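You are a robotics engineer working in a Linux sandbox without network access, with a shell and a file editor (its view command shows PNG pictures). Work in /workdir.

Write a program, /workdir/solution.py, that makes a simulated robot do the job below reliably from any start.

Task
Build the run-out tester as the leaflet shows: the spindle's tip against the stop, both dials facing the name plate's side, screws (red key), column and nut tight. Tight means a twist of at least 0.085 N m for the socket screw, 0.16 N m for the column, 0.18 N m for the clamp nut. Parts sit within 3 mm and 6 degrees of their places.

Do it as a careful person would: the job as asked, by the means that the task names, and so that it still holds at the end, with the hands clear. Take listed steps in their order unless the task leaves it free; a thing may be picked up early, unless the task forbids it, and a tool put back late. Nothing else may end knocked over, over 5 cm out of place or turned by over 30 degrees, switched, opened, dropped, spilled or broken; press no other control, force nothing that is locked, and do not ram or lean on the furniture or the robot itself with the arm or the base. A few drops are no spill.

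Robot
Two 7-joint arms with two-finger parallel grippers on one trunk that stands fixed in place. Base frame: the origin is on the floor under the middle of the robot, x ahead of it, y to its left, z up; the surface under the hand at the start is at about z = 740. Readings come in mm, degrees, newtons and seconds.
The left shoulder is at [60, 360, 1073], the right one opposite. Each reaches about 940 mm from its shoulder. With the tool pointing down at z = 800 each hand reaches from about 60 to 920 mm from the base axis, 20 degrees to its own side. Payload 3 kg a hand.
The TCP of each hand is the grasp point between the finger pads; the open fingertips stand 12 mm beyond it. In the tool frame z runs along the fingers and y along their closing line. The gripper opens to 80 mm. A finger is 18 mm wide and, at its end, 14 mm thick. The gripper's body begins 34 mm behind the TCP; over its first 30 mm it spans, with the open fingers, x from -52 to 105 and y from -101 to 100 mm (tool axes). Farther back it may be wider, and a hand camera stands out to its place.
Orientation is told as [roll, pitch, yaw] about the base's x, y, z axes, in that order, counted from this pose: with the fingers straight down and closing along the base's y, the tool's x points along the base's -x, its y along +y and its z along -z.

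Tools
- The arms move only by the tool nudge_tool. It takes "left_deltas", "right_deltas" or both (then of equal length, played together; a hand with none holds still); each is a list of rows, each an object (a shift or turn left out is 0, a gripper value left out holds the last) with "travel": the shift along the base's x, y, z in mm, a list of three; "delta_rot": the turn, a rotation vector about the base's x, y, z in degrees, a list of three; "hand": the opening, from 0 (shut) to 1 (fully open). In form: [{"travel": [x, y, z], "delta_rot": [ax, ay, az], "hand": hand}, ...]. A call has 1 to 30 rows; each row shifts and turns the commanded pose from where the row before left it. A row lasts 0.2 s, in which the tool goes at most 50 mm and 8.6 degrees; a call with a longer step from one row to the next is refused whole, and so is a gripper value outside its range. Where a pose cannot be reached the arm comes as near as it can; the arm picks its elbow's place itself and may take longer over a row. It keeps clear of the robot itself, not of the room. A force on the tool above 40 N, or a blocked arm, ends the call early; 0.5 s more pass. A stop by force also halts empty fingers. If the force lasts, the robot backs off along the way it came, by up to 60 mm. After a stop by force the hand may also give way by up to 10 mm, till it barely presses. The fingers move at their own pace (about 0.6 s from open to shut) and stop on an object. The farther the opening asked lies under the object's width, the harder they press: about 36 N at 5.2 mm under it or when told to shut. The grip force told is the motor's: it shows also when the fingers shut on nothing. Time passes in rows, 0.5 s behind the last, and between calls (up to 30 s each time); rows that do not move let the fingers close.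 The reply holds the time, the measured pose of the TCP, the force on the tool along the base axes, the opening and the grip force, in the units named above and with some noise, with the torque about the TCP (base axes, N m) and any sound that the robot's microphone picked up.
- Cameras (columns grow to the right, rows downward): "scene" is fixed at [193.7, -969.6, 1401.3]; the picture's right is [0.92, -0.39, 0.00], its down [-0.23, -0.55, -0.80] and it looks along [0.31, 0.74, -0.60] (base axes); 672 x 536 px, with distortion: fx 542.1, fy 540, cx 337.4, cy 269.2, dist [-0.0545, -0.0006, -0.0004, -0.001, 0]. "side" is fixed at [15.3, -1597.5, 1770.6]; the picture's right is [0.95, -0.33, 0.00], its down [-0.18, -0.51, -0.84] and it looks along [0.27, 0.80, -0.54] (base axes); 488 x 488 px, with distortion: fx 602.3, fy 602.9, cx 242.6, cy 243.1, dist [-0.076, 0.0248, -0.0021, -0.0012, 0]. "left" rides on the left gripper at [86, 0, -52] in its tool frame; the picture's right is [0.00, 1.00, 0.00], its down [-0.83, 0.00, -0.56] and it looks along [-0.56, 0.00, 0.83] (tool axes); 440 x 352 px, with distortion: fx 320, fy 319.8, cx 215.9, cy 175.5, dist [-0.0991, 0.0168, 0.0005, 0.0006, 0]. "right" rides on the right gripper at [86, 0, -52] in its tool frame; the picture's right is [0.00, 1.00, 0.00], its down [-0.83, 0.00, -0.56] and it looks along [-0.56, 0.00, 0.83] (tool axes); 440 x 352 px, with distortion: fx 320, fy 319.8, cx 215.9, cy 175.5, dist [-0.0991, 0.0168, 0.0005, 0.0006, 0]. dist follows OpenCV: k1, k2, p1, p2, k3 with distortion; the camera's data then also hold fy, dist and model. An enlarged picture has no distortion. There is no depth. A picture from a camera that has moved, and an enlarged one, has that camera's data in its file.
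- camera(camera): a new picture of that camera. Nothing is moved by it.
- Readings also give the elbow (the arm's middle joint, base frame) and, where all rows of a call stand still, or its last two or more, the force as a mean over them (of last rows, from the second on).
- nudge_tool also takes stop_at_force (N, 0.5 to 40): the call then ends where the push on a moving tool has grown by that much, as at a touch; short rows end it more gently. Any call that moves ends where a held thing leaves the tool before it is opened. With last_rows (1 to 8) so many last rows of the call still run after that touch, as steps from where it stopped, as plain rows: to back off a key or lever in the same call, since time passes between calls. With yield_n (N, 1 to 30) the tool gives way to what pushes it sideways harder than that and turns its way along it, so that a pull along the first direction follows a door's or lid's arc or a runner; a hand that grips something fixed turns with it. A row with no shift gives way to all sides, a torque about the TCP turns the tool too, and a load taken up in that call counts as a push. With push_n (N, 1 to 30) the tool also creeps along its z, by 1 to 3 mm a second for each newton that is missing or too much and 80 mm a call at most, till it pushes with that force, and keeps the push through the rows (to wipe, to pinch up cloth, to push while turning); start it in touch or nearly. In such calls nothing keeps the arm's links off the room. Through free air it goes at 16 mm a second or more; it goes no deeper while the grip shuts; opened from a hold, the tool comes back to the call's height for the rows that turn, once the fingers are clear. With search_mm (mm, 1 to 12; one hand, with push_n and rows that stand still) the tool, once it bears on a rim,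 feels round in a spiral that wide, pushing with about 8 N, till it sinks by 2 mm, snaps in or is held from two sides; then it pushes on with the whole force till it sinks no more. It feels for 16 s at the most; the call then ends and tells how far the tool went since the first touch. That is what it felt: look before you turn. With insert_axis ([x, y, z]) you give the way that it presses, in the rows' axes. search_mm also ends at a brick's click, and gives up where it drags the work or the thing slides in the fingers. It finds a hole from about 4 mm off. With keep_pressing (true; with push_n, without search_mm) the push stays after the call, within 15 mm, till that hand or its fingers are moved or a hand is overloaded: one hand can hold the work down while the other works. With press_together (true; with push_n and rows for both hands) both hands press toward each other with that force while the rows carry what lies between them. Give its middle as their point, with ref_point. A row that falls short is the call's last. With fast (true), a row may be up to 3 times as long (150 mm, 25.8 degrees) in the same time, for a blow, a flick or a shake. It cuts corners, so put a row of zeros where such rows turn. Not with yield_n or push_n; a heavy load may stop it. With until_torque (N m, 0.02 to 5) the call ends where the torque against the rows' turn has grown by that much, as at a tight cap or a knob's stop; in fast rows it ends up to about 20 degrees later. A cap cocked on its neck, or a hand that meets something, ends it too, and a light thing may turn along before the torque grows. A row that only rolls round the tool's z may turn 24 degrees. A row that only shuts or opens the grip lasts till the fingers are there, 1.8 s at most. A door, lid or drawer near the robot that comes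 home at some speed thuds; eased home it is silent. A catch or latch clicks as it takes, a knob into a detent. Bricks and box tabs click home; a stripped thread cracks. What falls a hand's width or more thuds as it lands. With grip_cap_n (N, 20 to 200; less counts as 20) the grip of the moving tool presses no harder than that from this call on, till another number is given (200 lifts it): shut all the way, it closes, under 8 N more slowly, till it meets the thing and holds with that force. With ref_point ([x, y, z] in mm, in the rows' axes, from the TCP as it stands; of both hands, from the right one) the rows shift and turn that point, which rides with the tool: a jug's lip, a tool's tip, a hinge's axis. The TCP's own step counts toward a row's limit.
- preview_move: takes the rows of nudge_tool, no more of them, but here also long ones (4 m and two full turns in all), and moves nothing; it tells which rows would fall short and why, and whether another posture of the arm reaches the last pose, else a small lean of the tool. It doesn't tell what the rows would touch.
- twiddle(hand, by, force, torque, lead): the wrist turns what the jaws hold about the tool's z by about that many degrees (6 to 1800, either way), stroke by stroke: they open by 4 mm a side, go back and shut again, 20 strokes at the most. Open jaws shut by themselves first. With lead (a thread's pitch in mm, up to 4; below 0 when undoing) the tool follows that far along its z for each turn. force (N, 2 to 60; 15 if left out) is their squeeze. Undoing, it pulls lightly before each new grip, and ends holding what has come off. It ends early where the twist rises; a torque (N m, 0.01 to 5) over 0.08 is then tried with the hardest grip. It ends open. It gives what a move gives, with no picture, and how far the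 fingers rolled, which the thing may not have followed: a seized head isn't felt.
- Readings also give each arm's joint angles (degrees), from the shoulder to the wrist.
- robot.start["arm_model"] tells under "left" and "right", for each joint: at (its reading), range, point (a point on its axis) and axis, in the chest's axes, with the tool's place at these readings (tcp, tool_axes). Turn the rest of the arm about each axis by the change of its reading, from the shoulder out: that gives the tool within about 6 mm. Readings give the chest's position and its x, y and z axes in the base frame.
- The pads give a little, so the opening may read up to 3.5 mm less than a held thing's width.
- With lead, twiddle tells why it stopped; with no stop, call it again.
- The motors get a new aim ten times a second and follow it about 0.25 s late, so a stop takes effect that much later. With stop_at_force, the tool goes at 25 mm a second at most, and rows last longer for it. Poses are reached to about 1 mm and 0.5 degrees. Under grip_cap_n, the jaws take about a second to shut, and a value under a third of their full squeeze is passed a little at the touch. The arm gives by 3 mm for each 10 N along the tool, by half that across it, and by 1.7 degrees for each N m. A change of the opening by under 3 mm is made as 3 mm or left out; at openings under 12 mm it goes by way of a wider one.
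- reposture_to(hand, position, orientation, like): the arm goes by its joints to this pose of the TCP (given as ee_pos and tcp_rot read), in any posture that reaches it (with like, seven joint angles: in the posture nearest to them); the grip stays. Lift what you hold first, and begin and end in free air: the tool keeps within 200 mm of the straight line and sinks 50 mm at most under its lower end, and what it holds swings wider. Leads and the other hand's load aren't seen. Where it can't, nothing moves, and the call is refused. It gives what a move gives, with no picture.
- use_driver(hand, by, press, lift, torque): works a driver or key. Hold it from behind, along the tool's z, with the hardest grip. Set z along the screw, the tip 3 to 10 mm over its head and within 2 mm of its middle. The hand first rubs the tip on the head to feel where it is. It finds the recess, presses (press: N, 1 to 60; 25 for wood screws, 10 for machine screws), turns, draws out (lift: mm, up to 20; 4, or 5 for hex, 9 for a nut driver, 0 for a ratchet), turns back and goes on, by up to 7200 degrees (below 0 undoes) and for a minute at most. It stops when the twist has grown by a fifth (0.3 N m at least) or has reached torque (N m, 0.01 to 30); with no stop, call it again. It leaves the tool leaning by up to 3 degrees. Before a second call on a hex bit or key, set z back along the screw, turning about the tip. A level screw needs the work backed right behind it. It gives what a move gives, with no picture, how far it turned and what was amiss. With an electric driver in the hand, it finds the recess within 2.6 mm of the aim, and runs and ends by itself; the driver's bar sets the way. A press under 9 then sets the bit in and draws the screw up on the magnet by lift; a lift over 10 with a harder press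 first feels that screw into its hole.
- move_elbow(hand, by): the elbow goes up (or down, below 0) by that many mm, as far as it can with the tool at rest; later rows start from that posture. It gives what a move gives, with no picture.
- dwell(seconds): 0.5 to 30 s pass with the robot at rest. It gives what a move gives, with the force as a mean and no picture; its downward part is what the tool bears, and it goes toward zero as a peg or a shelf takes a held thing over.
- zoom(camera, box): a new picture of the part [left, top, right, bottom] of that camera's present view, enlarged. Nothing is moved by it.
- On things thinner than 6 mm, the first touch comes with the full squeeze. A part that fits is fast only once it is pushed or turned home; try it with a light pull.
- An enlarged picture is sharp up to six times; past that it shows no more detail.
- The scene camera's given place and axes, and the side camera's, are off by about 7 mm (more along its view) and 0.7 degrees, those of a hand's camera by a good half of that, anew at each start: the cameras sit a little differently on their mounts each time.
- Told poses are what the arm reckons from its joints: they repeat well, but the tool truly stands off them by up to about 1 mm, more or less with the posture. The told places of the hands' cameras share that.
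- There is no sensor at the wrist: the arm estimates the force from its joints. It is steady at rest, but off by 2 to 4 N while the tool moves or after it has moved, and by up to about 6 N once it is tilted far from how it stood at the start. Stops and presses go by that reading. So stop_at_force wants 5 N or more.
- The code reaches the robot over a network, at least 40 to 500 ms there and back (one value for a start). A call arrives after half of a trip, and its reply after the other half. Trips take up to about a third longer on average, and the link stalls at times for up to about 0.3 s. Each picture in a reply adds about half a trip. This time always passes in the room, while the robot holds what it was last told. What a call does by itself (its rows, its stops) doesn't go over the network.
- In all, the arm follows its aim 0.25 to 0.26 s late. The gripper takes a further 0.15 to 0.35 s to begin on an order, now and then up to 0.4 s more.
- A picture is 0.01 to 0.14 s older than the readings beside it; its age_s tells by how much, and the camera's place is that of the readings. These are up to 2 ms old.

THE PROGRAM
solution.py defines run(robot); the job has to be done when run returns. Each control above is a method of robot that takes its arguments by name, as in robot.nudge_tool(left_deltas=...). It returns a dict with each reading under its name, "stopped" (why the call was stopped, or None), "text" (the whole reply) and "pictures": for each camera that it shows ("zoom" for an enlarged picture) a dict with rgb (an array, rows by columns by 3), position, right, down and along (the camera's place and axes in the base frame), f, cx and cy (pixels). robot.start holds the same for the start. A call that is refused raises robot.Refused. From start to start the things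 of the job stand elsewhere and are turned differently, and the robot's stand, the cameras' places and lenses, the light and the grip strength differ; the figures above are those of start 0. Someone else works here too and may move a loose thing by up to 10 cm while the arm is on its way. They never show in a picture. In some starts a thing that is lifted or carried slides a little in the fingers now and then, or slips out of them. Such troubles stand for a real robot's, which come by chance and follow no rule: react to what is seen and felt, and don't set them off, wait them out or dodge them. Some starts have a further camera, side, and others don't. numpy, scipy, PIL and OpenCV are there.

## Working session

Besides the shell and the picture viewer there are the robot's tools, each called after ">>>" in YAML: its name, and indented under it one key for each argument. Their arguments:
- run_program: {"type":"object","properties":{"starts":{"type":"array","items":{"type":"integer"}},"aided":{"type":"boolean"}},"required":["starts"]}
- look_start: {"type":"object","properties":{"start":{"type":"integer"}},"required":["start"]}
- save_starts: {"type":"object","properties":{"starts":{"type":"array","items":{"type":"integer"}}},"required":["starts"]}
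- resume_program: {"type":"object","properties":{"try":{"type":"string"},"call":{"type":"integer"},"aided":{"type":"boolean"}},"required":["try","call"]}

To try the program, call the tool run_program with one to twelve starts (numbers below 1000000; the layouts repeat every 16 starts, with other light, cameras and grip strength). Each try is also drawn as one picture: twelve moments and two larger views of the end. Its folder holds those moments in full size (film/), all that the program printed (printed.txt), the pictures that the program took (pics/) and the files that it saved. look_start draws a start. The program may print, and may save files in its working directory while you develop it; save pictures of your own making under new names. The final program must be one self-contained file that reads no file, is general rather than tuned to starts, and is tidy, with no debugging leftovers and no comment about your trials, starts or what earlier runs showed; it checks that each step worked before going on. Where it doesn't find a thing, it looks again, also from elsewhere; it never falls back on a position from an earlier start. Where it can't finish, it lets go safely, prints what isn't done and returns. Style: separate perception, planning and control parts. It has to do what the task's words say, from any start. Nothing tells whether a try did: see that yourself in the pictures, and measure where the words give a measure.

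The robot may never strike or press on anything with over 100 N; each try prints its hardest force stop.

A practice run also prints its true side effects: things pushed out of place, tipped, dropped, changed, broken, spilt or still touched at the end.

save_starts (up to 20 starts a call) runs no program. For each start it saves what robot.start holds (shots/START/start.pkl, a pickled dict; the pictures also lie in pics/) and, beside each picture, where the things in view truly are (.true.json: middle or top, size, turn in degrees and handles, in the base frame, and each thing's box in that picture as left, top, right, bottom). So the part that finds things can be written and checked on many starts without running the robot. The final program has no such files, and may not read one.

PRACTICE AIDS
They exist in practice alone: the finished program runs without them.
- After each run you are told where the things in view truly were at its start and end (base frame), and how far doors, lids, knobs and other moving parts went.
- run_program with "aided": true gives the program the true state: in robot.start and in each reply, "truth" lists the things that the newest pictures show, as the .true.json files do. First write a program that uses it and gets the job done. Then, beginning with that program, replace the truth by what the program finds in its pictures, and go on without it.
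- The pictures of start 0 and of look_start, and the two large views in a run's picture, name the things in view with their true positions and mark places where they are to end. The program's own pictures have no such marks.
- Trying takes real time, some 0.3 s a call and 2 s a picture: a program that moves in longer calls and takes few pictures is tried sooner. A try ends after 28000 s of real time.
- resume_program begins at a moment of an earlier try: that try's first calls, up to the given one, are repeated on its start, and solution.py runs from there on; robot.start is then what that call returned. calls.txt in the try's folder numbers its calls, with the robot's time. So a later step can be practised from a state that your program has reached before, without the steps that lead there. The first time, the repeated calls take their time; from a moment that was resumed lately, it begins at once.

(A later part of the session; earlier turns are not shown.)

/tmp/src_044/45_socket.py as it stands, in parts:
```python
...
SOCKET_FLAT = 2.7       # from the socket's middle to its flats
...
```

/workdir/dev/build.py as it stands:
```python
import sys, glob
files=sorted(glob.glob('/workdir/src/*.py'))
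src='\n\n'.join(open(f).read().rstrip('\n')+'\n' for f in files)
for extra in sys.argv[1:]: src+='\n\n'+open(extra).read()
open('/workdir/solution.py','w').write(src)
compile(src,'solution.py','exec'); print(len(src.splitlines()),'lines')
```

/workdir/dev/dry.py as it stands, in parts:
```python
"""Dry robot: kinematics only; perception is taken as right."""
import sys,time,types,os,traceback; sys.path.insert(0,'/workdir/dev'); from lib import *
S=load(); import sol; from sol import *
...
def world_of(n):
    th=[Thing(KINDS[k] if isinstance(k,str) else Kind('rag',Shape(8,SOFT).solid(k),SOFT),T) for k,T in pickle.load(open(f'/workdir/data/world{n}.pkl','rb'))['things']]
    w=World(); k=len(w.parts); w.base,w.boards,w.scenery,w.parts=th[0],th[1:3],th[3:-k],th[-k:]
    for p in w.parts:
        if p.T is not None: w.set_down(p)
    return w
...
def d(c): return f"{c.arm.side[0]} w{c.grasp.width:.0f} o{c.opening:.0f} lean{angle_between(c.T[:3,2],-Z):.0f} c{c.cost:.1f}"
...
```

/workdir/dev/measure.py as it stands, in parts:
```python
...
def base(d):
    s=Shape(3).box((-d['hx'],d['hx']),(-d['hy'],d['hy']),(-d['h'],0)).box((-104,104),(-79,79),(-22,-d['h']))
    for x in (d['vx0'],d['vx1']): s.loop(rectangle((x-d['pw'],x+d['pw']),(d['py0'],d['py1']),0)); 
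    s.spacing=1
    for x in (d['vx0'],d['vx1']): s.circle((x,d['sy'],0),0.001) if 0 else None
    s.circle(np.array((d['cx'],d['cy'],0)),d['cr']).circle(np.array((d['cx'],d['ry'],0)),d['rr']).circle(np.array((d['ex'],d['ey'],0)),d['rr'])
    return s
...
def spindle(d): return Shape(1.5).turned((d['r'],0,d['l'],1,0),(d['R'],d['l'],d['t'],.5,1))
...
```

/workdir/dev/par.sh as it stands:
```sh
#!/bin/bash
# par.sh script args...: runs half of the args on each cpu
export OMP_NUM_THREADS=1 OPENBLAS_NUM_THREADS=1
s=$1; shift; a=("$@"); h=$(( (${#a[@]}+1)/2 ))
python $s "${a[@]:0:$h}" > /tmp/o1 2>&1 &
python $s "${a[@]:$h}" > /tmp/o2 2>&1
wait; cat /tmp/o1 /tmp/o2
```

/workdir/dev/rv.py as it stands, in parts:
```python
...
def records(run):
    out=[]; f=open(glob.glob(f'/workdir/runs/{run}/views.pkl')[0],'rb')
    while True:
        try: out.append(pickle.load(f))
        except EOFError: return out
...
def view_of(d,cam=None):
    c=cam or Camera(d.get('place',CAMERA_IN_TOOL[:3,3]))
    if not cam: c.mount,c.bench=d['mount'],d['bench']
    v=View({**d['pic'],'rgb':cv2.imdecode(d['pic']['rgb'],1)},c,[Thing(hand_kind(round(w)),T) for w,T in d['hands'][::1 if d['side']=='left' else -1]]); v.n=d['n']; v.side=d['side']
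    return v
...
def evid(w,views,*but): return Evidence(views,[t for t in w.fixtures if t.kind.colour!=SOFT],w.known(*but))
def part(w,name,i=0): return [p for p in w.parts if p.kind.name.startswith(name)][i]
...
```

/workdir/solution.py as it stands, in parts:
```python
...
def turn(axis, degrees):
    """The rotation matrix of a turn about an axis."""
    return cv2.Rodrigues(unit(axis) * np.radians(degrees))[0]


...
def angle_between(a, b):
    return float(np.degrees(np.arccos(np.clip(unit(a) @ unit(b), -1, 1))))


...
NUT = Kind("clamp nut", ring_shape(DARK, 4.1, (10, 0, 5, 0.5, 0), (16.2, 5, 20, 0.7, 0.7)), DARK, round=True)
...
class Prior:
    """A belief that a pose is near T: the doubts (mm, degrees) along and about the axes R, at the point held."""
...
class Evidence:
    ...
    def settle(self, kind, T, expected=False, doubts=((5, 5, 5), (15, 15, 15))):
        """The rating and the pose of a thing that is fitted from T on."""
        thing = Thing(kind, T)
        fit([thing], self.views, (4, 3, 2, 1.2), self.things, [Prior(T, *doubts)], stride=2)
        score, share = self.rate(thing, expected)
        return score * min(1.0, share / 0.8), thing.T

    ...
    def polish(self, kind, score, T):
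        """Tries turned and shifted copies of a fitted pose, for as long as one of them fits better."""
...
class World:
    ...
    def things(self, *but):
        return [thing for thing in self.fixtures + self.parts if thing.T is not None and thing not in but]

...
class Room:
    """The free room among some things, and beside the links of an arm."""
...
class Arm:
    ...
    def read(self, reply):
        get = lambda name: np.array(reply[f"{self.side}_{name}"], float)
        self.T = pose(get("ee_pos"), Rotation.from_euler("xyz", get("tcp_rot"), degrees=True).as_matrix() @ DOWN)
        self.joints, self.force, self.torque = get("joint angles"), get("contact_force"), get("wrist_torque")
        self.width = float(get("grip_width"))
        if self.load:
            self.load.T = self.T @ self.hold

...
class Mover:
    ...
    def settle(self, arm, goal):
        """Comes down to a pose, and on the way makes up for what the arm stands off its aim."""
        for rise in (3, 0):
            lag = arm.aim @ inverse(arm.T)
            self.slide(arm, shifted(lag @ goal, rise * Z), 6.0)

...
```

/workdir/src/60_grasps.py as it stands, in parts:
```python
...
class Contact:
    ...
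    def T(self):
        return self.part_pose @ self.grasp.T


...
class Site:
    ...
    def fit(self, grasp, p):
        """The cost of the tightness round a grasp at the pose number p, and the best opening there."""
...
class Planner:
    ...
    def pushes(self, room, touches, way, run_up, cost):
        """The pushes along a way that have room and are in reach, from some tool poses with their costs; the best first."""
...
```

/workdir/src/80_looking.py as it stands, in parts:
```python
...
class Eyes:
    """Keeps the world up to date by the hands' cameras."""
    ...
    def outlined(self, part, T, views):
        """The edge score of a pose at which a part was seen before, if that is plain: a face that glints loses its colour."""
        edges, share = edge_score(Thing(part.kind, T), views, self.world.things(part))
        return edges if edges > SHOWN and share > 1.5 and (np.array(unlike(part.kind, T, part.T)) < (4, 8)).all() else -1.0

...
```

```bash
cd /workdir; python dev/build.py; python -m pyflakes solution.py; wc solution.py; grep -n -i "open(\|pickle\|truth\|debug\|start [0-9]\|run [0-9]\|layout\|trial\|earlier run\|todo\|xxx\|batch" solution.py | cut -c1-150; grep -n "print(" solution.py; awk 'length>140' solution.py | wc -l; sed -n 1,14p solution.py; grep -n "#" solution.py | grep -v "# ===" | cut -c1-170
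```

```text
3690 lines
  3690  23525 190693 solution.py
3556:                print(f"Could not {words}: {setback}.")
3564:        print("Not done: " + "; ".join(undone) + "." if undone else "The run-out tester is built.")
3
"""Builds the run-out tester with two arms and their hand cameras."""

import contextlib
import itertools
from collections import Counter
from dataclasses import dataclass, field, replace
from functools import cached_property, lru_cache

import cv2
import numpy as np
from scipy.spatial import ConvexHull, cKDTree
from scipy.spatial.transform import Rotation


16:# Geometry: poses are 4 x 4 matrices, lengths millimetres, angles degrees
329:# Models: the kit, its surroundings and the hand. A part's z axis points up once it is built in
333:SOFT = -1       # stands for the colour of cloth, which may be brushed
340:ARM_FLANK = (-36.0, -70.0, 3.0)     # the spot on the gauge arm that leads when the nut drags it round
472:# Where the boards hold a part when it is stowed.
483:PLAY_IN_HOLDER = ((1.5, 1.5, 0.5), (0.5, 0.5, 4))       # along and about the base's axes
488:# Edges on the side of a fingertip that faces the camera, as (mm from the pad's face, z) at both ends.
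519:# Models: what the leaflet shows
577:# The kind of part that shuts another in.
599:# Perception: pictures
821:# Perception: the fit of a thing's edges to pictures
944:# Perception: the search for things whose place is not known
947:FOUND = 0.3     # the least rating at which a thing counts as seen
1290:            mirrors = upright[looks.colours[upright] == DIRECTIONS + LIGHT]       # they show the bench's colours
1377:# Perception: the socket in a screw's head
1380:SOCKET_FLAT = 2.7       # from the socket's middle to its flats
1381:COUNTERSINK = 1.2       # how far its rim lies under the head's top
1382:SOCKET_SEEN = 0.11      # the least rating of a socket
1400:# Planning: what the arms can reach
1403:DOWN = np.diag([-1.0, 1.0, -1.0])       # the tool with its fingers straight down, at yaw 0
1405:FOLDED = 230.0      # the wrist's distance from the shoulder when the elbow is all but shut
1519:# Planning: what is on the bench, and the room that it leaves
1700:# Planning: how a part is taken, handed over and put in
1703:STAND_OFF = 45.0            # the straight way into and out of a grasp
1704:FINGER_GAPS = ((6.0, 0.0), (3.5, 0.5), (2.0, 1.3))      # between each open finger and the part, with its cost
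1707:AWKWARD = 7.0               # the cost of laying a part aside above which rougher grasps are weighed too
1708:LIFT = 2.0                  # a part that is laid down is planned that far over the floor, and then felt down
1709:HOVER = 10.0                # how far a part hangs over the first touch while it is looked at
1717:# Where a part can be pinched: (point, closing line, width, cost).
1936:        self.shunned = []       # pairs of an arm and a tool pose that have failed
2166:# Control: the two arms
2292:# Control: moves through the room
2295:BERTH = 14.0        # the room that a travelling hand keeps round itself
2296:CRUISE_Z = 812.0    # it stays above this height, and so above any lying part that has not been seen
2297:LEVELS = (0, 830, 865, 900, 935, 970, 1020, 1070)      # the heights at which it may swing across
2313:        self.wary = False       # after a setback things may not be where they are thought to be, and the hands go slowly
2453:# Perception on the move: where the hands look from, and what they look for
2456:SURE = 0.45     # the least rating at which a part counts as seen from close by
2457:SHOWN = 0.38    # the least edge score at which a part is taken to be just where it is expected
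2458:IN_PLACE = 0.25  # the least edge score at which the base or a board is taken to be where it was
2460:# From where the left hand sees its half of the bench, and the right one mirrored: x, y, distance, pitch and yaw.
2463:# How a part may have moved between the pads: along the tool's x and z, and about the closing line.
2483:        self.strays = []            # the base and the boards, if they have been seen to have left their places
2484:        self.doubts = Counter()     # how often a doubtful sighting of a part has been acted on
2485:        self.alarms = []            # things that were not seen where they were expected, with that pose and the eye
2486:        self.misses = []            # the parts that the fingers have shut on in vain, with their poses then
2487:        self.first_views, self.first_places = [], []        # the bench and the parts as they were at the start
2551:    # ---- the first look round
2625:    # ---- loose parts
2687:        sure = SURE + 0.13 * (part.kind in (SCREW, KEY))        # any dark gap looks somewhat like their shanks
2785:    # ---- parts in the hand, and where they go
2990:# Control: taking parts, passing them from hand to hand, and laying them down
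2993:FROM_THE_OPEN = 9.0     # about what a plan costs at most for a part that lies in the open
3153:# Control: putting parts in
3156:SQUARE, ASKEW = 0.6, 1.2        # degrees by which the gauge arm is turned when it is set right, and when it has to be set again
3313:# Control: tightening
3316:SEATED = 2.2        # how far a threaded part may seem to stand above its seat and yet be down
3317:LOOK_OVER = 18.0    # how high the key's tip is over a socket while that is looked at
3318:KEY_TWIST = 0.3     # N m; the wrist's own friction counts toward it
3319:PECKS = ((0, 0), (0, 0), (0, 0), (0.8, 0), (-0.8, 0))       # where the key tries for a socket, in turn
3333:    # ---- with the key
3428:    # ---- by hand
3500:# The job
3503:ATTEMPTS = 9        # at each step
3504:SETBACKS = 45       # in all
3505:VAIN_SEARCH = 4     # for how many attempts a search of the whole bench counts
3566:    # ---- the steps
3642:    # ---- when something has gone wrong
python3.13: No module named pyflakes
```

```bash
cd /workdir; python - <<'E'
import re,ast
src=open('solution.py').read(); tree=ast.parse(src)
names=[]
for n in ast.walk(tree):
    if isinstance(n,(ast.FunctionDef,ast.ClassDef)): names.append(n.name)
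for n in tree.body:
    if isinstance(n,ast.Assign):
        for t in n.targets:
            names+= [x.id for x in ast.walk(t) if isinstance(x,ast.Name)]
print([n for n in set(names) if len(re.findall(r'\b'+n+r'\b',src))<2])
E
C=12 timeout 575 dev/par.sh dev/dry.py $(seq 0 15) > /tmp/dry.txt; grep -i "fail\|could\|not done\|error\|Trace" /tmp/dry.txt | sort | uniq -c | cut -c1-150 | head -20; grep -c "sim " /tmp/dry.txt
```

```text
[]
0
```

```bash
cd /workdir; cat dev/par.sh; wc /tmp/dry.txt; head -c 600 /tmp/dry.txt; ps aux --sort=-%cpu | head -6 | cut -c1-160; nproc; free -m | head -2; diff -rq /tmp/src_044 src; awk 'length>140 {print FILENAME": "FNR}' src/*
```

```text
#!/bin/bash
# par.sh script args...: runs half of the args on each cpu
export OMP_NUM_THREADS=1 OPENBLAS_NUM_THREADS=1
s=$1; shift; a=("$@"); h=$(( (${#a[@]}+1)/2 ))
python $s "${a[@]:0:$h}" > /tmp/o1 2>&1 &
python $s "${a[@]:$h}" > /tmp/o2 2>&1
wait; cat /tmp/o1 /tmp/o2
0 0 0 /tmp/dry.txt
USER       PID %CPU %MEM    VSZ   RSS TTY      STAT START   TIME COMMAND
root     20778  0.5  0.0      0     0 ?        I    12:30   0:49 [kdamond.0]
root         1  0.3  0.4  69056 16672 ?        S<Ll Dec29   7:14 /process_api --firecracker-init --addr 0.0.0.0:2024 --max-ws-buffer-size 32768 --block-local-co
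root     21301  0.0  0.0      0     0 ?        I    14:39   0:00 [kworker/0:1-virtio_vsock]
root     21298  0.0  0.0      0     0 ?        I    14:39   0:00 [kworker/1:1-cgroup_pidlist_destroy]
2
               total        used        free      shared  buff/cache   available
Mem:            3984         377        3587          13         282        3606
Files /tmp/src_044/55_world.py and src/55_world.py differ
Files /tmp/src_044/80_looking.py and src/80_looking.py differ
Files /tmp/src_044/85_handling.py and src/85_handling.py differ
Files /tmp/src_044/88_fitting.py and src/88_fitting.py differ
Files /tmp/src_044/90_task.py and src/90_task.py differ
src/45_socket.py: 17
src/60_grasps.py: 323
src/80_looking.py: 413
```

```bash
cd /workdir; grep -c "sim " /tmp/o1 /tmp/o2; cat /tmp/o1 /tmp/o2 | grep -i "fail\|could\|not done\|error\|Trace" | cut -c1-140 | sort | uniq -c | head -20; tail -3 /tmp/o1 | cut -c1-160; tail -3 /tmp/o2 | cut -c1-160; sed -n 17p src/45_socket.py; sed -n 323p src/60_grasps.py; sed -n 413p src/80_looking.py; cat dev/build.py
```

```text
/tmp/o1:7
/tmp/o2:7
     14    FAIL check the finished tester: the gauge arm has turned @
== layout 7
   plan socket screw tilt82 1s None
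   aside socket screw 1s 5.1 l w21 o33 lean0 c0.7 | l w21 o33 lean0 c0.0 rough
   FAIL check the finished tester: the gauge arm has turned @
   sim 1280s calls 732 pics 126 repost 117 cpu 59
== layout 15
        beyond = np.max([plane[inner] @ way - near @ way for way in (turn(Z, angle + k) @ X for k in range(0, 360, 60))], axis=0) - SOCKET_FLAT
        return next(iter(self.pushes(Room(self.world.things(seat.part)), touches, -B[:3, 0], 9, lambda T: angle_between(T[:3, 2], -Z) / 60)), None)
            fit(seen, views, reaches, others, [Prior(thing.T, (0.8 * doubt, 0.8 * doubt, 0.3), (0.6, 0.6, 0.6 * doubt)) for thing in things])
import sys, glob
files=sorted(glob.glob('/workdir/src/*.py'))
src='\n\n'.join(open(f).read().rstrip('\n')+'\n' for f in files)
for extra in sys.argv[1:]: src+='\n\n'+open(extra).read()
open('/workdir/solution.py','w').write(src)
compile(src,'solution.py','exec'); print(len(src.splitlines()),'lines')
```

```bash
cd /workdir; cat > /tmp/e.py <<'E'
import sys; sys.path.insert(0,'/workdir/dev'); from edit import sub
sub('/workdir/src/45_socket.py',
("""        beyond = np.max([plane[inner] @ way - near @ way for way in (turn(Z, angle + k) @ X for k in range(0, 360, 60))], axis=0) - SOCKET_FLAT
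""","""        ways = [turn(Z, angle + k) @ X for k in range(0, 360, 60)]
        beyond = np.max([plane[inner] @ way - near @ way for way in ways], axis=0) - SOCKET_FLAT
"""))
sub('/workdir/src/60_grasps.py',
("""        return next(iter(self.pushes(Room(self.world.things(seat.part)), touches, -B[:3, 0], 9, lambda T: angle_between(T[:3, 2], -Z) / 60)), None)
""","""        room = Room(self.world.things(seat.part))
        return next(iter(self.pushes(room, touches, -B[:3, 0], 9, lambda T: angle_between(T[:3, 2], -Z) / 60)), None)
"""))
sub('/workdir/src/80_looking.py',
("""            fit(seen, views, reaches, others, [Prior(thing.T, (0.8 * doubt, 0.8 * doubt, 0.3), (0.6, 0.6, 0.6 * doubt)) for thing in things])
""","""            priors = [Prior(thing.T, (0.8 * doubt, 0.8 * doubt, 0.3), (0.6, 0.6, 0.6 * doubt)) for thing in things]
            fit(seen, views, reaches, others, priors)
"""))
E
python /tmp/e.py; python dev/build.py; cat src/45_socket.py | sed -n 8,24p; sed -n 314,325p src/60_grasps.py
cat > /tmp/t4.py <<'E'
import sys; sys.path.insert(0,'/workdir/dev'); from rv import *
R=records('044_start133')
for ns in ((779,781),(779,781,783),(792,794),(792,794,796)):
    ds=[d for d in R if d['n'] in ns]
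    w=world_of(ds[0]); views=[view_of(d) for d in ds]; p=part(w,'clamp')
    ev=evid(w,views,p); s,T=ev.polish(NUT,*ev.settle(NUT,p.T))
    print(ns, round(s,2), round(Eyes(None,w,None).outlined(p,T,views),2))
E
python /tmp/t4.py
C=12 timeout 400 dev/par.sh dev/dry.py 7 15 | grep -i "fail\|could\|not done\|error\|Trace\|sim "
python - <<'E'
import ast,builtins,symtable
src=open('/workdir/solution.py').read(); top=symtable.symtable(src,'s','exec')
defined={s.get_name() for s in top.get_symbols() if s.is_assigned() or s.is_imported() or s.is_namespace()}|set(dir(builtins))
used=set()
def walk(t):
    for s in t.get_symbols():
        if s.is_global() and s.is_referenced() or t is top and s.is_referenced(): used.add(s.get_name())
    for c in t.get_children(): walk(c)
walk(top)
print('undefined',used-defined,'unused imports',[s.get_name() for s in top.get_symbols() if s.is_imported() and s.get_name() not in used])
E
```

```text
3693 lines


def socket_in(view, near):
    """Where a view shows a dark hexagon on the level of a point near it: its rating, its middle and the heading of a flat."""
    x, y = np.meshgrid(*[np.arange(-80, 81) / 10] * 2)
    plane = near + np.dstack([x, y, 0 * x])
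    shade = cv2.remap(view.tones.mean(axis=2), view.project(plane).astype(np.float32), None, cv2.INTER_LINEAR)
    inner, rated = np.s_[40:-40, 40:-40], []
    for angle in range(0, 60, 3):
        ways = [turn(Z, angle + k) @ X for k in range(0, 360, 60)]
        beyond = np.max([plane[inner] @ way - near @ way for way in ways], axis=0) - SOCKET_FLAT
        rim = beyond * np.exp(-(beyond / 0.3) ** 2) / (beyond + SOCKET_FLAT).clip(1)
        _, score, _, (column, row) = cv2.minMaxLoc(cv2.filter2D(np.log(shade), -1, rim / np.abs(rim).sum())[inner])
        rated.append((score, plane[inner][row, column], angle))
    return max(rated, key=lambda entry: entry[0])
                   for yaw, lean, half in itertools.product(yaws, leans, (0, 180))]
        view_cost = lambda T: angle_between((T @ CAMERA_IN_TOOL)[:3, 2], -Z) / 120
        return self.pushes(Room(self.world.things(seat.part) + [level]), touches, way, 7, view_cost)

    def spindle_push(self, seat):
        """The best push on the spindle's thick end that ends with the spindle home; or None."""
        B = self.world.base.T
        end = apply(B @ seat.T, seat.kind.shape.corners[:, 2].max() * Z)
        touches = [touching(end, -B[:3, 0], B[:3, :3] @ turn(Y, lean) @ tool_rotation(yaw)) for yaw in (0, 180) for lean in (0, 15, 30, 42)]
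        room = Room(self.world.things(seat.part))
        return next(iter(self.pushes(room, touches, -B[:3, 0], 9, lambda T: angle_between(T[:3, 2], -Z) / 60)), None)

(779, 781) 0.37 0.58
(779, 781, 783) 0.23 0.52
(792, 794) 0.25 0.54
(792, 794, 796) 0.13 0.48
   FAIL check the finished tester: the gauge arm has turned @
   sim 1354s calls 842 pics 125 repost 114 cpu 45
   FAIL check the finished tester: the gauge arm has turned @
   sim 1211s calls 690 pics 122 repost 106 cpu 49
undefined set() unused imports []
```

```bash
cd /workdir; cp -r src /tmp/src_045; cp solution.py /tmp/solution_045.py; md5sum solution.py; grep -c "development only" solution.py
```

```text
6983ef79fa573c2b5d3e8b3f2d0ad2be  solution.py
0
```

>>> run_program:
  starts: [121,123,126,128,129,132,134,135,140,149]

```text
start 121: the program ran to its end; ended at 1694 s after 965 calls; force stops 0; side effects: none; picture: runs/045_start121/film.png
truly, at the start (base frame, mm): tester base middle [510.0, 56.0, 751.0], turned -12.0 degrees; vee block middle [491.0, 501.0, 767.0], turned -177.0 degrees; vee block middle [421.0, 398.0, 767.0], turned 89.0 degrees; end stop middle [566.0, 343.0, 782.0], turned -89.0 degrees; guide rod middle [567.0, 283.0, 800.0], turned -89.0 degrees; test spindle middle [650.0, 370.0, 770.0], turned 44.0 degrees; height sleeve middle [380.0, -379.0, 775.0], turned 48.0 degrees; gauge arm middle [402.0, -196.0, 766.0], turned 179.0 degrees; thrust washer middle [414.0, -281.0, 754.0], turned 109.0 degrees; dial indicator middle [649.0, -205.0, 759.0], turned 16.0 degrees; dial indicator middle [525.0, -130.0, 759.0], turned -80.0 degrees; socket screw middle [502.0, 413.0, 754.0], turned -88.0 degrees; socket screw middle [500.0, 376.0, 754.0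], turned 178.0 degrees; column middle [471.0, -305.0, 761.0], turned 103.0 degrees; clamp nut middle [356.0, -319.0, 760.0], turned 91.0 degrees; red tee key middle [452.0, 280.0, 806.0], turned -89.0 degrees
truly, at the end (base frame, mm): tester base middle [510.0, 56.0, 751.0], turned -12.0 degrees; vee block middle [540.0, 16.0, 774.0], turned -12.0 degrees; vee block middle [454.0, 34.0, 774.0], turned -12.0 degrees; end stop middle [434.0, 50.0, 774.0], turned 81.0 degrees; guide rod middle [507.0, 71.0, 798.0], turned -91.0 degrees; test spindle middle [508.0, 34.0, 790.0], turned 78.0 degrees; height sleeve middle [514.0, 104.0, 799.0], turned -86.0 degrees; gauge arm middle [507.0, 73.0, 830.0], turned -12.0 degrees; thrust washer middle [514.0, 105.0, 840.0], turned 95.0 degrees; dial indicator middle [521.0, 31.0, 842.0], turned -12.0 degrees; dial indicator middle [477.0, 40.0, 842.0], turned -12.0 degrees; socket screw middle [536.0, -2.0, 762.0], turned 108.0 degrees; column middle [514.0, 104.0, 803.0], turned -112.0 degrees; clamp nut middle [514.0, 104.0, 854.0], turned 56.0 degrees
Could not put in the dial: the dial has slipped out.
The run-out tester is built.

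start 123: the program ran to its end; ended at 1746 s after 1087 calls; force stops 0; side effects: none; picture: runs/045_start123/film.png
truly, at the start (base frame, mm): tester base middle [444.0, 46.0, 751.0], turned -163.0 degrees; vee block middle [261.0, 524.0, 747.0], turned -32.0 degrees; vee block middle [396.0, 515.0, 762.0], turned 175.0 degrees; end stop middle [434.0, 333.0, 782.0], turned -89.0 degrees; guide rod middle [435.0, 273.0, 800.0], turned -89.0 degrees; test spindle middle [519.0, 359.0, 770.0], turned 43.0 degrees; height sleeve middle [486.0, -388.0, 754.0], turned -1.0 degrees; gauge arm middle [314.0, -164.0, 766.0], turned 179.0 degrees; thrust washer middle [508.0, -97.0, 754.0], turned 103.0 degrees; dial indicator middle [478.0, -297.0, 759.0], turned 177.0 degrees; dial indicator middle [257.0, -389.0, 749.0], turned -113.0 degrees; socket screw middle [455.0, 422.0, 754.0], turned 131.0 degrees; socket screw middle [370.0, 384.0, 754.0], turned 114.0 degrees; column middle [391.0, -332.0, 761.0], turned 20.0 degrees; clamp nut middle [368.0, -270.0, 760.0], turned 158.0 degrees; red tee key middle [320.0, 271.0, 806.0], turned -89.0 degrees
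truly, at the end (base frame, mm): tester base middle [444.0, 46.0, 751.0], turned -163.0 degrees; vee block middle [483.0, 92.0, 774.0], turned -163.0 degrees; vee block middle [398.0, 67.0, 774.0], turned -164.0 degrees; end stop middle [508.0, 88.0, 774.0], turned 149.0 degrees; guide rod middle [454.0, 34.0, 798.0], turned -153.0 degrees; test spindle middle [435.0, 66.0, 790.0], turned 107.0 degrees; height sleeve middle [463.0, 2.0, 799.0], turned 3.0 degrees; gauge arm middle [454.0, 32.0, 830.0], turned -163.0 degrees; thrust washer middle [463.0, 1.0, 840.0], turned 119.0 degrees; dial indicator middle [465.0, 75.0, 842.0], turned -163.0 degrees; dial indicator middle [421.0, 62.0, 842.0], turned -164.0 degrees; socket screw middle [393.0, 84.0, 762.0], turned 72.0 degrees; socket screw middle [478.0, 109.0, 762.0], turned 46.0 degrees; column middle [464.0, 1.0, 803.0], turned -47.0 degrees; clamp nut middle [464.0, 1.0, 854.0], turned 3.0 degrees
Could not put in the end stop: the end stop has slipped out.
Could not put in the spindle: the spindle has slipped out.
Could not put in the column: the column was missed.
The run-out tester is built.

start 126: the program ran to its end; ended at 1446 s after 988 calls; force stops 0; side effects: none; picture: runs/045_start126/film.png
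truly, at the start (base frame, mm): tester base middle [528.0, 27.0, 751.0], turned -69.0 degrees; vee block middle [372.0, 422.0, 767.0], turned -110.0 degrees; vee block middle [505.0, 475.0, 762.0], turned -180.0 degrees; end stop middle [549.0, 294.0, 782.0], turned -88.0 degrees; guide rod middle [551.0, 235.0, 800.0], turned -88.0 degrees; test spindle middle [633.0, 323.0, 770.0], turned 17.0 degrees; height sleeve middle [683.0, -272.0, 775.0], turned -84.0 degrees; gauge arm middle [439.0, -233.0, 766.0], turned 176.0 degrees; thrust washer middle [546.0, -170.0, 754.0], turned -80.0 degrees; dial indicator middle [438.0, -401.0, 759.0], turned 109.0 degrees; dial indicator middle [512.0, -432.0, 756.0], turned -168.0 degrees; socket screw middle [474.0, 441.0, 754.0], turned 37.0 degrees; socket screw middle [527.0, 361.0, 754.0], turned -137.0 degrees; column middle [583.0, -424.0, 761.0], turned 68.0 degrees; clamp nut middle [377.0, -372.0, 760.0], turned 146.0 degrees; red tee key middle [436.0, 230.0, 806.0], turned -88.0 degrees
truly, at the end (base frame, mm): tester base middle [528.0, 27.0, 751.0], turned -69.0 degrees; vee block middle [511.0, -20.0, 774.0], turned -69.0 degrees; vee block middle [479.0, 62.0, 774.0], turned -69.0 degrees; end stop middle [481.0, 87.0, 774.0], turned -156.0 degrees; guide rod middle [539.0, 38.0, 798.0], turned -148.0 degrees; test spindle middle [509.0, 17.0, 790.0], turned 21.0 degrees; height sleeve middle [571.0, 50.0, 799.0], turned 73.0 degrees; gauge arm middle [541.0, 38.0, 830.0], turned -69.0 degrees; thrust washer middle [571.0, 50.0, 840.0], turned 123.0 degrees; dial indicator middle [497.0, 45.0, 842.0], turned -67.0 degrees; dial indicator middle [514.0, 2.0, 842.0], turned -68.0 degrees; socket screw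 middle [463.0, 56.0, 762.0], turned 171.0 degrees; socket screw middle [494.0, -27.0, 762.0], turned 125.0 degrees; column middle [571.0, 50.0, 803.0], turned 11.0 degrees; clamp nut middle [571.0, 50.0, 854.0], turned -129.0 degrees
The run-out tester is built.

start 128: the program ran to its end; ended at 1671 s after 1098 calls; force stops 0; side effects: none; picture: runs/045_start128/film.png
truly, at the start (base frame, mm): tester base middle [395.0, -119.0, 751.0], turned 90.0 degrees; vee block middle [475.0, 267.0, 767.0], turned -101.0 degrees; vee block middle [272.0, 173.0, 767.0], turned 28.0 degrees; end stop middle [441.0, 128.0, 782.0], turned -95.0 degrees; guide rod middle [436.0, 68.0, 800.0], turned -95.0 degrees; test spindle middle [528.0, 146.0, 770.0], turned 172.0 degrees; height sleeve middle [442.0, -300.0, 775.0], turned 127.0 degrees; gauge arm middle [325.0, -364.0, 766.0], turned -179.0 degrees; thrust washer middle [258.0, -363.0, 752.0], turned 160.0 degrees; dial indicator middle [480.0, -353.0, 759.0], turned 11.0 degrees; dial indicator middle [413.0, -548.0, 759.0], turned -137.0 degrees; column middle [363.0, -467.0, 762.0], turned 143.0 degrees; clamp nut middle [296.0, -497.0, 760.0], turned 92.0 degrees; gauge board middle [418.0, -417.0, 768.0], turned -89.0 degrees; navy work t-shirt middle [692.0, -47.0, 784.0], its own corners (two of the hem, then the upper outer ends) [[598.0, -56.0, 743.0], [702.0, -29.0, 742.0], [611.0, -176.0, 752.0], [623.0, 12.0, 741.0]], the middle of its top edge [802.0, -80.0, 745.0], 12% lying open; vee board middle [419.0, 155.0, 770.0], turned -95.0 degrees
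truly, at the end (base frame, mm): tester base middle [393.0, -118.0, 751.0], turned 89.0 degrees; vee block middle [426.0, -168.0, 774.0], turned 89.0 degrees; vee block middle [427.0, -81.0, 774.0], turned 89.0 degrees; end stop middle [414.0, -191.0, 774.0], turned 173.0 degrees; guide rod middle [379.0, -124.0, 798.0], turned 168.0 degrees; test spindle middle [415.0, -116.0, 790.0], turned 179.0 degrees; height sleeve middle [345.0, -123.0, 799.0], turned -171.0 degrees; gauge arm middle [377.0, -124.0, 830.0], turned 88.0 degrees; thrust washer middle [345.0, -123.0, 840.0], turned -74.0 degrees; dial indicator middle [415.0, -148.0, 842.0], turned 89.0 degrees; dial indicator middle [416.0, -102.0, 842.0], turned 89.0 degrees; socket screw middle [443.0, -169.0, 762.0], turned -73.0 degrees; socket screw middle [445.0, -81.0, 762.0], turned -120.0 degrees; column middle [345.0, -123.0, 803.0], turned -42.0 degrees; clamp nut middle [345.0, -123.0, 854.0], turned 165.0 degrees
Could not put in the guide rod: the guide rod has slipped out.
Could not put in the column: no clear way was found.
Could not put in the column: no clear way was found.
Could not put in the washer: the washer did not go in.
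Could not put in the washer: the washer did not go in.
The run-out tester is built.

start 129: the program ran to its end; ended at 1709 s after 1130 calls; force stops 0; side effects: none; picture: runs/045_start129/film.png
truly, at the start (base frame, mm): tester base middle [414.0, 79.0, 751.0], turned -13.0 degrees; vee block middle [263.0, 369.0, 767.0], turned -160.0 degrees; vee block middle [249.0, 464.0, 767.0], turned 17.0 degrees; end stop middle [443.0, 352.0, 782.0], turned -83.0 degrees; guide rod middle [450.0, 293.0, 800.0], turned -83.0 degrees; test spindle middle [524.0, 388.0, 770.0], turned 53.0 degrees; height sleeve middle [457.0, -179.0, 775.0], turned -130.0 degrees; gauge arm middle [330.0, -166.0, 766.0], turned 172.0 degrees; thrust washer middle [370.0, -162.0, 754.0], turned 21.0 degrees; dial indicator middle [558.0, -311.0, 759.0], turned 19.0 degrees; dial indicator middle [382.0, -360.0, 759.0], turned 75.0 degrees; socket screw middle [331.0, 425.0, 754.0], turned -159.0 degrees; socket screw middle [384.0, 391.0, 754.0], turned 97.0 degrees; column middle [457.0, -291.0, 761.0], turned 16.0 degrees; clamp nut middle [301.0, -278.0, 760.0], turned 13.0 degrees; red tee key middle [336.0, 278.0, 806.0], turned -83.0 degrees
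truly, at the end (base frame, mm): tester base middle [414.0, 80.0, 751.0], turned -12.0 degrees; vee block middle [444.0, 39.0, 774.0], turned -12.0 degrees; vee block middle [358.0, 58.0, 774.0], turned -12.0 degrees; end stop middle [338.0, 73.0, 774.0], turned -80.0 degrees; guide rod middle [411.0, 95.0, 798.0], turned -46.0 degrees; test spindle middle [412.0, 58.0, 790.0], turned 78.0 degrees; height sleeve middle [418.0, 128.0, 799.0], turned 95.0 degrees; gauge arm middle [412.0, 96.0, 830.0], turned -12.0 degrees; thrust washer middle [419.0, 128.0, 840.0], turned 8.0 degrees; dial indicator middle [382.0, 64.0, 842.0], turned -12.0 degrees; dial indicator middle [427.0, 54.0, 842.0], turned -12.0 degrees; socket screw middle [440.0, 22.0, 762.0], turned 103.0 degrees; socket screw middle [354.0, 40.0, 762.0], turned -130.0 degrees; column middle [418.0, 128.0, 803.0], turned -126.0 degrees; clamp nut middle [418.0, 128.0, 854.0], turned 154.0 degrees
Could not put in the socket screw: the socket screw did not go in.
Could not put in the socket screw: the socket screw did not go in.
The run-out tester is built.

start 132: the program ran to its end; ended at 1726 s after 971 calls; force stops 0; side effects: none; picture: runs/045_start132/film.png
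truly, at the start (base frame, mm): tester base middle [451.0, 73.0, 751.0], turned 9.0 degrees; vee block middle [308.0, 297.0, 757.0], turned 4.0 degrees; vee block middle [359.0, 392.0, 767.0], turned 3.0 degrees; end stop middle [505.0, 336.0, 782.0], turned -87.0 degrees; guide rod middle [509.0, 277.0, 800.0], turned -87.0 degrees; test spindle middle [589.0, 367.0, 770.0], turned 49.0 degrees; height sleeve middle [528.0, -274.0, 775.0], turned -147.0 degrees; gauge arm middle [399.0, -188.0, 766.0], turned 177.0 degrees; thrust washer middle [494.0, -82.0, 744.0], turned -156.0 degrees; dial indicator middle [285.0, -132.0, 749.0], turned 144.0 degrees; dial indicator middle [667.0, -95.0, 749.0], turned 46.0 degrees; socket screw middle [431.0, 450.0, 754.0], turned 108.0 degrees; socket screw middle [481.0, 410.0, 754.0], turned -137.0 degrees; column middle [407.0, -390.0, 756.0], turned -66.0 degrees; clamp nut middle [341.0, -365.0, 760.0], turned 141.0 degrees; red tee key middle [394.0, 270.0, 806.0], turned -87.0 degrees
truly, at the end (base frame, mm): tester base middle [450.0, 73.0, 751.0], turned 9.0 degrees; vee block middle [406.0, 32.0, 774.0], turned 9.0 degrees; vee block middle [492.0, 45.0, 774.0], turned 9.0 degrees; end stop middle [381.0, 39.0, 774.0], turned -75.0 degrees; guide rod middle [442.0, 86.0, 798.0], turned 65.0 degrees; test spindle middle [456.0, 51.0, 790.0], turned 99.0 degrees; height sleeve middle [437.0, 119.0, 799.0], turned -76.0 degrees; gauge arm middle [442.0, 87.0, 830.0], turned 9.0 degrees; thrust washer middle [437.0, 120.0, 840.0], turned -117.0 degrees; dial indicator middle [471.0, 53.0, 842.0], turned 9.0 degrees; dial indicator middle [425.0, 46.0, 842.0], turned 9.0 degrees; socket screw middle [408.0,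 14.0, 762.0], turned -122.0 degrees; socket screw middle [495.0, 28.0, 762.0], turned -131.0 degrees; column middle [436.0, 119.0, 803.0], turned 46.0 degrees; clamp nut middle [436.0, 119.0, 854.0], turned 140.0 degrees
The run-out tester is built.

start 134: the program ran to its end; ended at 1615 s after 1022 calls; force stops 1, the hardest at 40 N; side effects: none; picture: runs/045_start134/film.png
truly, at the start (base frame, mm): tester base middle [561.0, -5.0, 751.0], turned -175.0 degrees; vee block middle [389.0, 191.0, 767.0], turned 57.0 degrees; vee block middle [539.0, 463.0, 767.0], turned 18.0 degrees; end stop middle [542.0, 299.0, 782.0], turned -83.0 degrees; guide rod middle [549.0, 239.0, 800.0], turned -83.0 degrees; test spindle middle [623.0, 334.0, 770.0], turned -174.0 degrees; height sleeve middle [483.0, -406.0, 775.0], turned -61.0 degrees; gauge arm middle [423.0, -260.0, 766.0], turned 180.0 degrees; thrust washer middle [370.0, -134.0, 744.0], turned 105.0 degrees; dial indicator middle [686.0, -302.0, 756.0], turned 105.0 degrees; dial indicator middle [359.0, -254.0, 760.0], turned 114.0 degrees; socket screw middle [574.0, 392.0, 754.0], turned 134.0 degrees; socket screw middle [470.0, 326.0, 754.0], turned -163.0 degrees; column middle [563.0, -435.0, 761.0], turned -122.0 degrees; clamp nut middle [386.0, -385.0, 760.0], turned -22.0 degrees; gauge board middle [515.0, -313.0, 768.0], turned -89.0 degrees
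truly, at the end (base frame, mm): tester base middle [560.0, -5.0, 751.0], turned -175.0 degrees; vee block middle [520.0, 25.0, 774.0], turned -175.0 degrees; vee block middle [607.0, 33.0, 774.0], turned -176.0 degrees; end stop middle [631.0, 23.0, 774.0], turned -86.0 degrees; guide rod middle [568.0, -19.0, 798.0], turned -107.0 degrees; test spindle middle [555.0, 17.0, 790.0], turned 95.0 degrees; height sleeve middle [571.0, -53.0, 799.0], turned -116.0 degrees; gauge arm middle [568.0, -20.0, 830.0], turned -175.0 degrees; thrust washer middle [570.0, -53.0, 840.0], turned -11.0 degrees; dial indicator middle [542.0, 16.0, 842.0], turned -175.0 degrees; dial indicator middle [587.0, 20.0, 842.0], turned -177.0 degrees; socket screw middle [606.0, 50.0, 762.0], turned -113.0 degrees; socket screw middle [518.0, 42.0, 762.0], turned 43.0 degrees; column middle [571.0, -52.0, 803.0], turned -63.0 degrees; clamp nut middle [571.0, -52.0, 854.0], turned 129.0 degrees
The run-out tester is built.

start 135: the program ran to its end; ended at 2028 s after 1078 calls; force stops 0; side effects: none; picture: runs/045_start135/film.png
truly, at the start (base frame, mm): tester base middle [579.0, 47.0, 751.0], turned -95.0 degrees; vee block middle [465.0, 305.0, 767.0], turned 2.0 degrees; vee block middle [530.0, 408.0, 767.0], turned -58.0 degrees; end stop middle [639.0, 333.0, 782.0], turned -93.0 degrees; guide rod middle [636.0, 273.0, 800.0], turned -93.0 degrees; test spindle middle [725.0, 354.0, 770.0], turned 43.0 degrees; height sleeve middle [456.0, -370.0, 775.0], turned -82.0 degrees; gauge arm middle [524.0, -193.0, 766.0], turned 178.0 degrees; thrust washer middle [657.0, -258.0, 754.0], turned 22.0 degrees; dial indicator middle [500.0, -321.0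, 759.0], turned 31.0 degrees; dial indicator middle [532.0, -370.0, 759.0], turned -39.0 degrees; socket screw middle [653.0, 485.0, 754.0], turned 127.0 degrees; socket screw middle [588.0, 428.0, 754.0], turned -165.0 degrees; column middle [688.0, -348.0, 761.0], turned 155.0 degrees; clamp nut middle [591.0, -334.0, 760.0], turned 111.0 degrees; red tee key middle [521.0, 279.0, 806.0], turned -93.0 degrees
truly, at the end (base frame, mm): tester base middle [579.0, 47.0, 751.0], turned -95.0 degrees; vee block middle [543.0, 12.0, 774.0], turned -95.0 degrees; vee block middle [550.0, 99.0, 774.0], turned -95.0 degrees; end stop middle [563.0, 121.0, 774.0], turned 171.0 degrees; guide rod middle [594.0, 52.0, 798.0], turned -85.0 degrees; test spindle middle [557.0, 46.0, 790.0], turned 175.0 degrees; height sleeve middle [627.0, 49.0, 799.0], turned 101.0 degrees; gauge arm middle [595.0, 51.0, 830.0], turned -95.0 degrees; thrust washer middle [628.0, 49.0, 840.0], turned -164.0 degrees; dial indicator middle [559.0, 77.0, 842.0], turned -94.0 degrees; dial indicator middle [556.0, 31.0, 842.0], turned -95.0 degrees; socket screw middle [525.0, 13.0, 762.0], turned 165.0 degrees; socket screw middle [532.0, 101.0, 762.0], turned 125.0 degrees; column middle [627.0, 49.0, 803.0], turned -180.0 degrees; clamp nut middle [627.0, 49.0, 854.0], turned 105.0 degrees
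Could not put in the gauge arm: the gauge arm did not go in.
Could not put in the gauge arm: the gauge arm did not go in.
Could not put in the gauge arm: the gauge arm was missed.
The run-out tester is built.

start 140: the program ran to its end; ended at 1562 s after 1023 calls; force stops 0; side effects: none; picture: runs/045_start140/film.png
truly, at the start (base frame, mm): tester base middle [449.0, 22.0, 751.0], turned -12.0 degrees; vee block middle [621.0, 354.0, 763.0], turned 53.0 degrees; vee block middle [542.0, 437.0, 767.0], turned -69.0 degrees; end stop middle [478.0, 277.0, 782.0], turned -87.0 degrees; guide rod middle [481.0, 217.0, 800.0], turned -87.0 degrees; test spindle middle [561.0, 307.0, 770.0], turned 37.0 degrees; height sleeve middle [485.0, -115.0, 754.0], turned 3.0 degrees; gauge arm middle [354.0, -225.0, 766.0], turned 179.0 degrees; thrust washer middle [513.0, -243.0, 754.0], turned 43.0 degrees; dial indicator middle [595.0, -327.0, 759.0], turned -16.0 degrees; dial indicator middle [593.0, -152.0, 763.0], turned -107.0 degrees; socket screw middle [527.0, 397.0, 754.0], turned -20.0 degrees; socket screw middle [502.0, 350.0, 754.0], turned 159.0 degrees; column middle [404.0, -479.0, 751.0], turned -58.0 degrees; clamp nut middle [389.0, -351.0, 760.0], turned 13.0 degrees; gauge board middle [445.0, -280.0, 768.0], turned -91.0 degrees
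truly, at the end (base frame, mm): tester base middle [449.0, 22.0, 751.0], turned -12.0 degrees; vee block middle [393.0, 0.0, 774.0], turned -12.0 degrees; vee block middle [479.0, -18.0, 774.0], turned -12.0 degrees; end stop middle [374.0, 16.0, 774.0], turned -97.0 degrees; guide rod middle [446.0, 37.0, 798.0], turned -113.0 degrees; test spindle middle [448.0, 0.0, 790.0], turned 78.0 degrees; height sleeve middle [454.0, 71.0, 799.0], turned -176.0 degrees; gauge arm middle [447.0, 39.0, 830.0], turned -12.0 degrees; thrust washer middle [453.0, 71.0, 840.0], turned 119.0 degrees; dial indicator middle [462.0, -3.0, 842.0], turned -12.0 degrees; dial indicator middle [417.0, 6.0, 842.0], turned -12.0 degrees; socket screw middle [390.0, -17.0, 762.0], turned 141.0 degrees; socket screw middle [476.0, -35.0, 762.0], turned 116.0 degrees; column middle [453.0, 70.0, 803.0], turned -44.0 degrees; clamp nut middle [453.0, 70.0, 854.0], turned -178.0 degrees
Could not tighten the socket screw: a place cannot be looked at.
The run-out tester is built.

start 149: the program ran to its end; ended at 1672 s after 1080 calls; force stops 0; side effects: none; picture: runs/045_start149/film.png
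truly, at the start (base frame, mm): tester base middle [425.0, 64.0, 751.0], turned -59.0 degrees; vee block middle [339.0, 422.0, 767.0], turned 3.0 degrees; vee block middle [356.0, 503.0, 767.0], turned -55.0 degrees; end stop middle [471.0, 347.0, 782.0], turned -93.0 degrees; guide rod middle [468.0, 287.0, 800.0], turned -93.0 degrees; test spindle middle [557.0, 367.0, 770.0], turned 39.0 degrees; height sleeve middle [436.0, -410.0, 754.0], turned 4.0 degrees; gauge arm middle [366.0, -178.0, 766.0], turned -180.0 degrees; thrust washer middle [490.0, -106.0, 754.0], turned -95.0 degrees; dial indicator middle [427.0, -274.0, 759.0], turned -21.0 degrees; dial indicator middle [538.0, -350.0, 759.0], turned -155.0 degrees; socket screw middle [524.0, 462.0, 754.0], turned 86.0 degrees; socket screw middle [525.0, 430.0, 754.0], turned 1.0 degrees; column middle [478.0, -311.0, 807.0], turned -90.0 degrees; clamp nut middle [305.0, -379.0, 754.0], turned 123.0 degrees; gauge board middle [458.0, -231.0, 768.0], turned -90.0 degrees
truly, at the end (base frame, mm): tester base middle [425.0, 64.0, 751.0], turned -59.0 degrees; vee block middle [416.0, 14.0, 774.0], turned -59.0 degrees; vee block middle [370.0, 89.0, 774.0], turned -59.0 degrees; end stop middle [368.0, 115.0, 774.0], turned -154.0 degrees; guide rod middle [434.0, 76.0, 798.0], turned 43.0 degrees; test spindle middle [407.0, 50.0, 790.0], turned 31.0 degrees; height sleeve middle [463.0, 94.0, 799.0], turned 107.0 degrees; gauge arm middle [435.0, 77.0, 830.0], turned -58.0 degrees; thrust washer middle [463.0, 94.0, 840.0], turned 114.0 degrees; dial indicator middle [391.0, 76.0, 842.0], turned -58.0 degrees; dial indicator middle [415.0, 37.0, 842.0], turned -58.0 degrees; socket screw middle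 [401.0, 5.0, 762.0], turned 152.0 degrees; column middle [463.0, 94.0, 803.0], turned 140.0 degrees; clamp nut middle [463.0, 94.0, 854.0], turned 129.0 degrees; red tee key middle [354.0, 293.0, 806.0], turned -93.0 degrees
The run-out tester is built.
```

```bash
cd /workdir; md5sum solution.py runs/045_start121/solution.py; cat > /tmp/t5.py <<'E'
import numpy as np
# base(x,y,yaw); vees; stop; rod; spindle(x,y,yaw); sleeve; arm(x,y,yaw); washer; dials(x,y,yaw); screws; column; nut
D={
121:((510,56,-12),[(540,16),(454,34)],(434,50),(507,71),(508,34),(514,104),(507,73,-12),(514,105),[(521,31,-12),(477,40,-12)],[(536,-2)],(514,104),(514,104)),
123:((444,46,-163),[(483,92),(398,67)],(508,88),(454,34),(435,66),(463,2),(454,32,-163),(463,1),[(465,75,-163),(421,62,-164)],[(393,84),(478,109)],(464,1),(464,1)),
126:((528,27,-69),[(511,-20),(479,62)],(481,87),(539,38),(509,17),(571,50),(541,38,-69),(571,50),[(497,45,-67),(514,2,-68)],[(463,56),(494,-27)],(571,50),(571,50)),
128:((393,-118,89),[(426,-168),(427,-81)],(414,-191),(379,-124),(415,-116),(345,-123),(377,-124,88),(345,-123),[(415,-148,89),(416,-102,89)],[(443,-169),(445,-81)],(345,-123),(345,-123)),
129:((414,80,-12),[(444,39),(358,58)],(338,73),(411,95),(412,58),(418,128),(412,96,-12),(419,128),[(382,64,-12),(427,54,-12)],[(440,22),(354,40)],(418,128),(418,128)),
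132:((450,73,9),[(406,32),(492,45)],(381,39),(442,86),(456,51),(437,119),(442,87,9),(437,120),[(471,53,9),(425,46,9)],[(408,14),(495,28)],(436,119),(436,119)),
134:((560,-5,-175),[(520,25),(607,33)],(631,23),(568,-19),(555,17),(571,-53),(568,-20,-175),(570,-53),[(542,16,-175),(587,20,-177)],[(606,50),(518,42)],(571,-52),(571,-52)),
135:((579,47,-95),[(543,12),(550,99)],(563,121),(594,52),(557,46),(627,49),(595,51,-95),(628,49),[(559,77,-94),(556,31,-95)],[(525,13),(532,101)],(627,49),(627,49)),
140:((449,22,-12),[(393,0),(479,-18)],(374,16),(446,37),(448,0),(454,71),(447,39,-12),(453,71),[(462,-3,-12),(417,6,-12)],[(390,-17),(476,-35)],(453,70),(453,70)),
149:((425,64,-59),[(416,14),(370,89)],(368,115),(434,76),(407,50),(463,94),(435,77,-58),(463,94),[(391,76,-58),(415,37,-58)],[(401,5)],(463,94),(463,94))}
for s,(b,vees,stop,rod,sp,sl,arm,wa,dials,screws,col,nut) in D.items():
    a=np.radians(b[2]); R=np.array([[np.cos(a),np.sin(a)],[-np.sin(a),np.cos(a)]]); L=lambda p:R@(np.array(p[:2])-b[:2])
    e=lambda p,*g:min(np.linalg.norm(L(p)-q) for q in g)
    errs=[e(v,(-50,-33.5),(38,-33.5)) for v in vees]+[e(stop,(-72.5,-22)),e(rod,(-6,14)),e(sp,(3.5,-22)),e(arm,(-6,16))]+[e(p,(-6,48)) for p in (sl,wa,col,nut)]+[e(d,(-29,-22),(17,-22)) for d in dials]+[e(p,(-50,-51),(38,-51)) for p in screws]
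    print(s,'worst mm %.1f'%max(errs),'worst deg',max(abs(p[2]-b[2]) for p in dials+[arm]),'tip gap %.1f'%(np.linalg.norm(np.subtract(sp,stop))-76))
E
python /tmp/t5.py; ls runs/045_start121/pics | tail -8; ls runs/045_start121/pics | wc -l
```

```text
6983ef79fa573c2b5d3e8b3f2d0ad2be  solution.py
6983ef79fa573c2b5d3e8b3f2d0ad2be  runs/045_start121/solution.py
121 worst mm 1.1 worst deg 0 tip gap -0.3
123 worst mm 1.2 worst deg 1 tip gap 0.2
126 worst mm 1.3 worst deg 2 tip gap -0.6
128 worst mm 1.1 worst deg 1 tip gap -1.0
129 worst mm 1.3 worst deg 0 tip gap -0.5
132 worst mm 1.2 worst deg 0 tip gap -0.0
134 worst mm 1.1 worst deg 2 tip gap 0.2
135 worst mm 1.1 worst deg 1 tip gap -0.8
140 worst mm 1.2 worst deg 0 tip gap -0.3
149 worst mm 1.5 worst deg 1 tip gap -0.2
986_zoom.json
986_zoom.png
991_zoom.json
991_zoom.png
996_left.json
996_left.png
997_zoom.json
997_zoom.png
462
```

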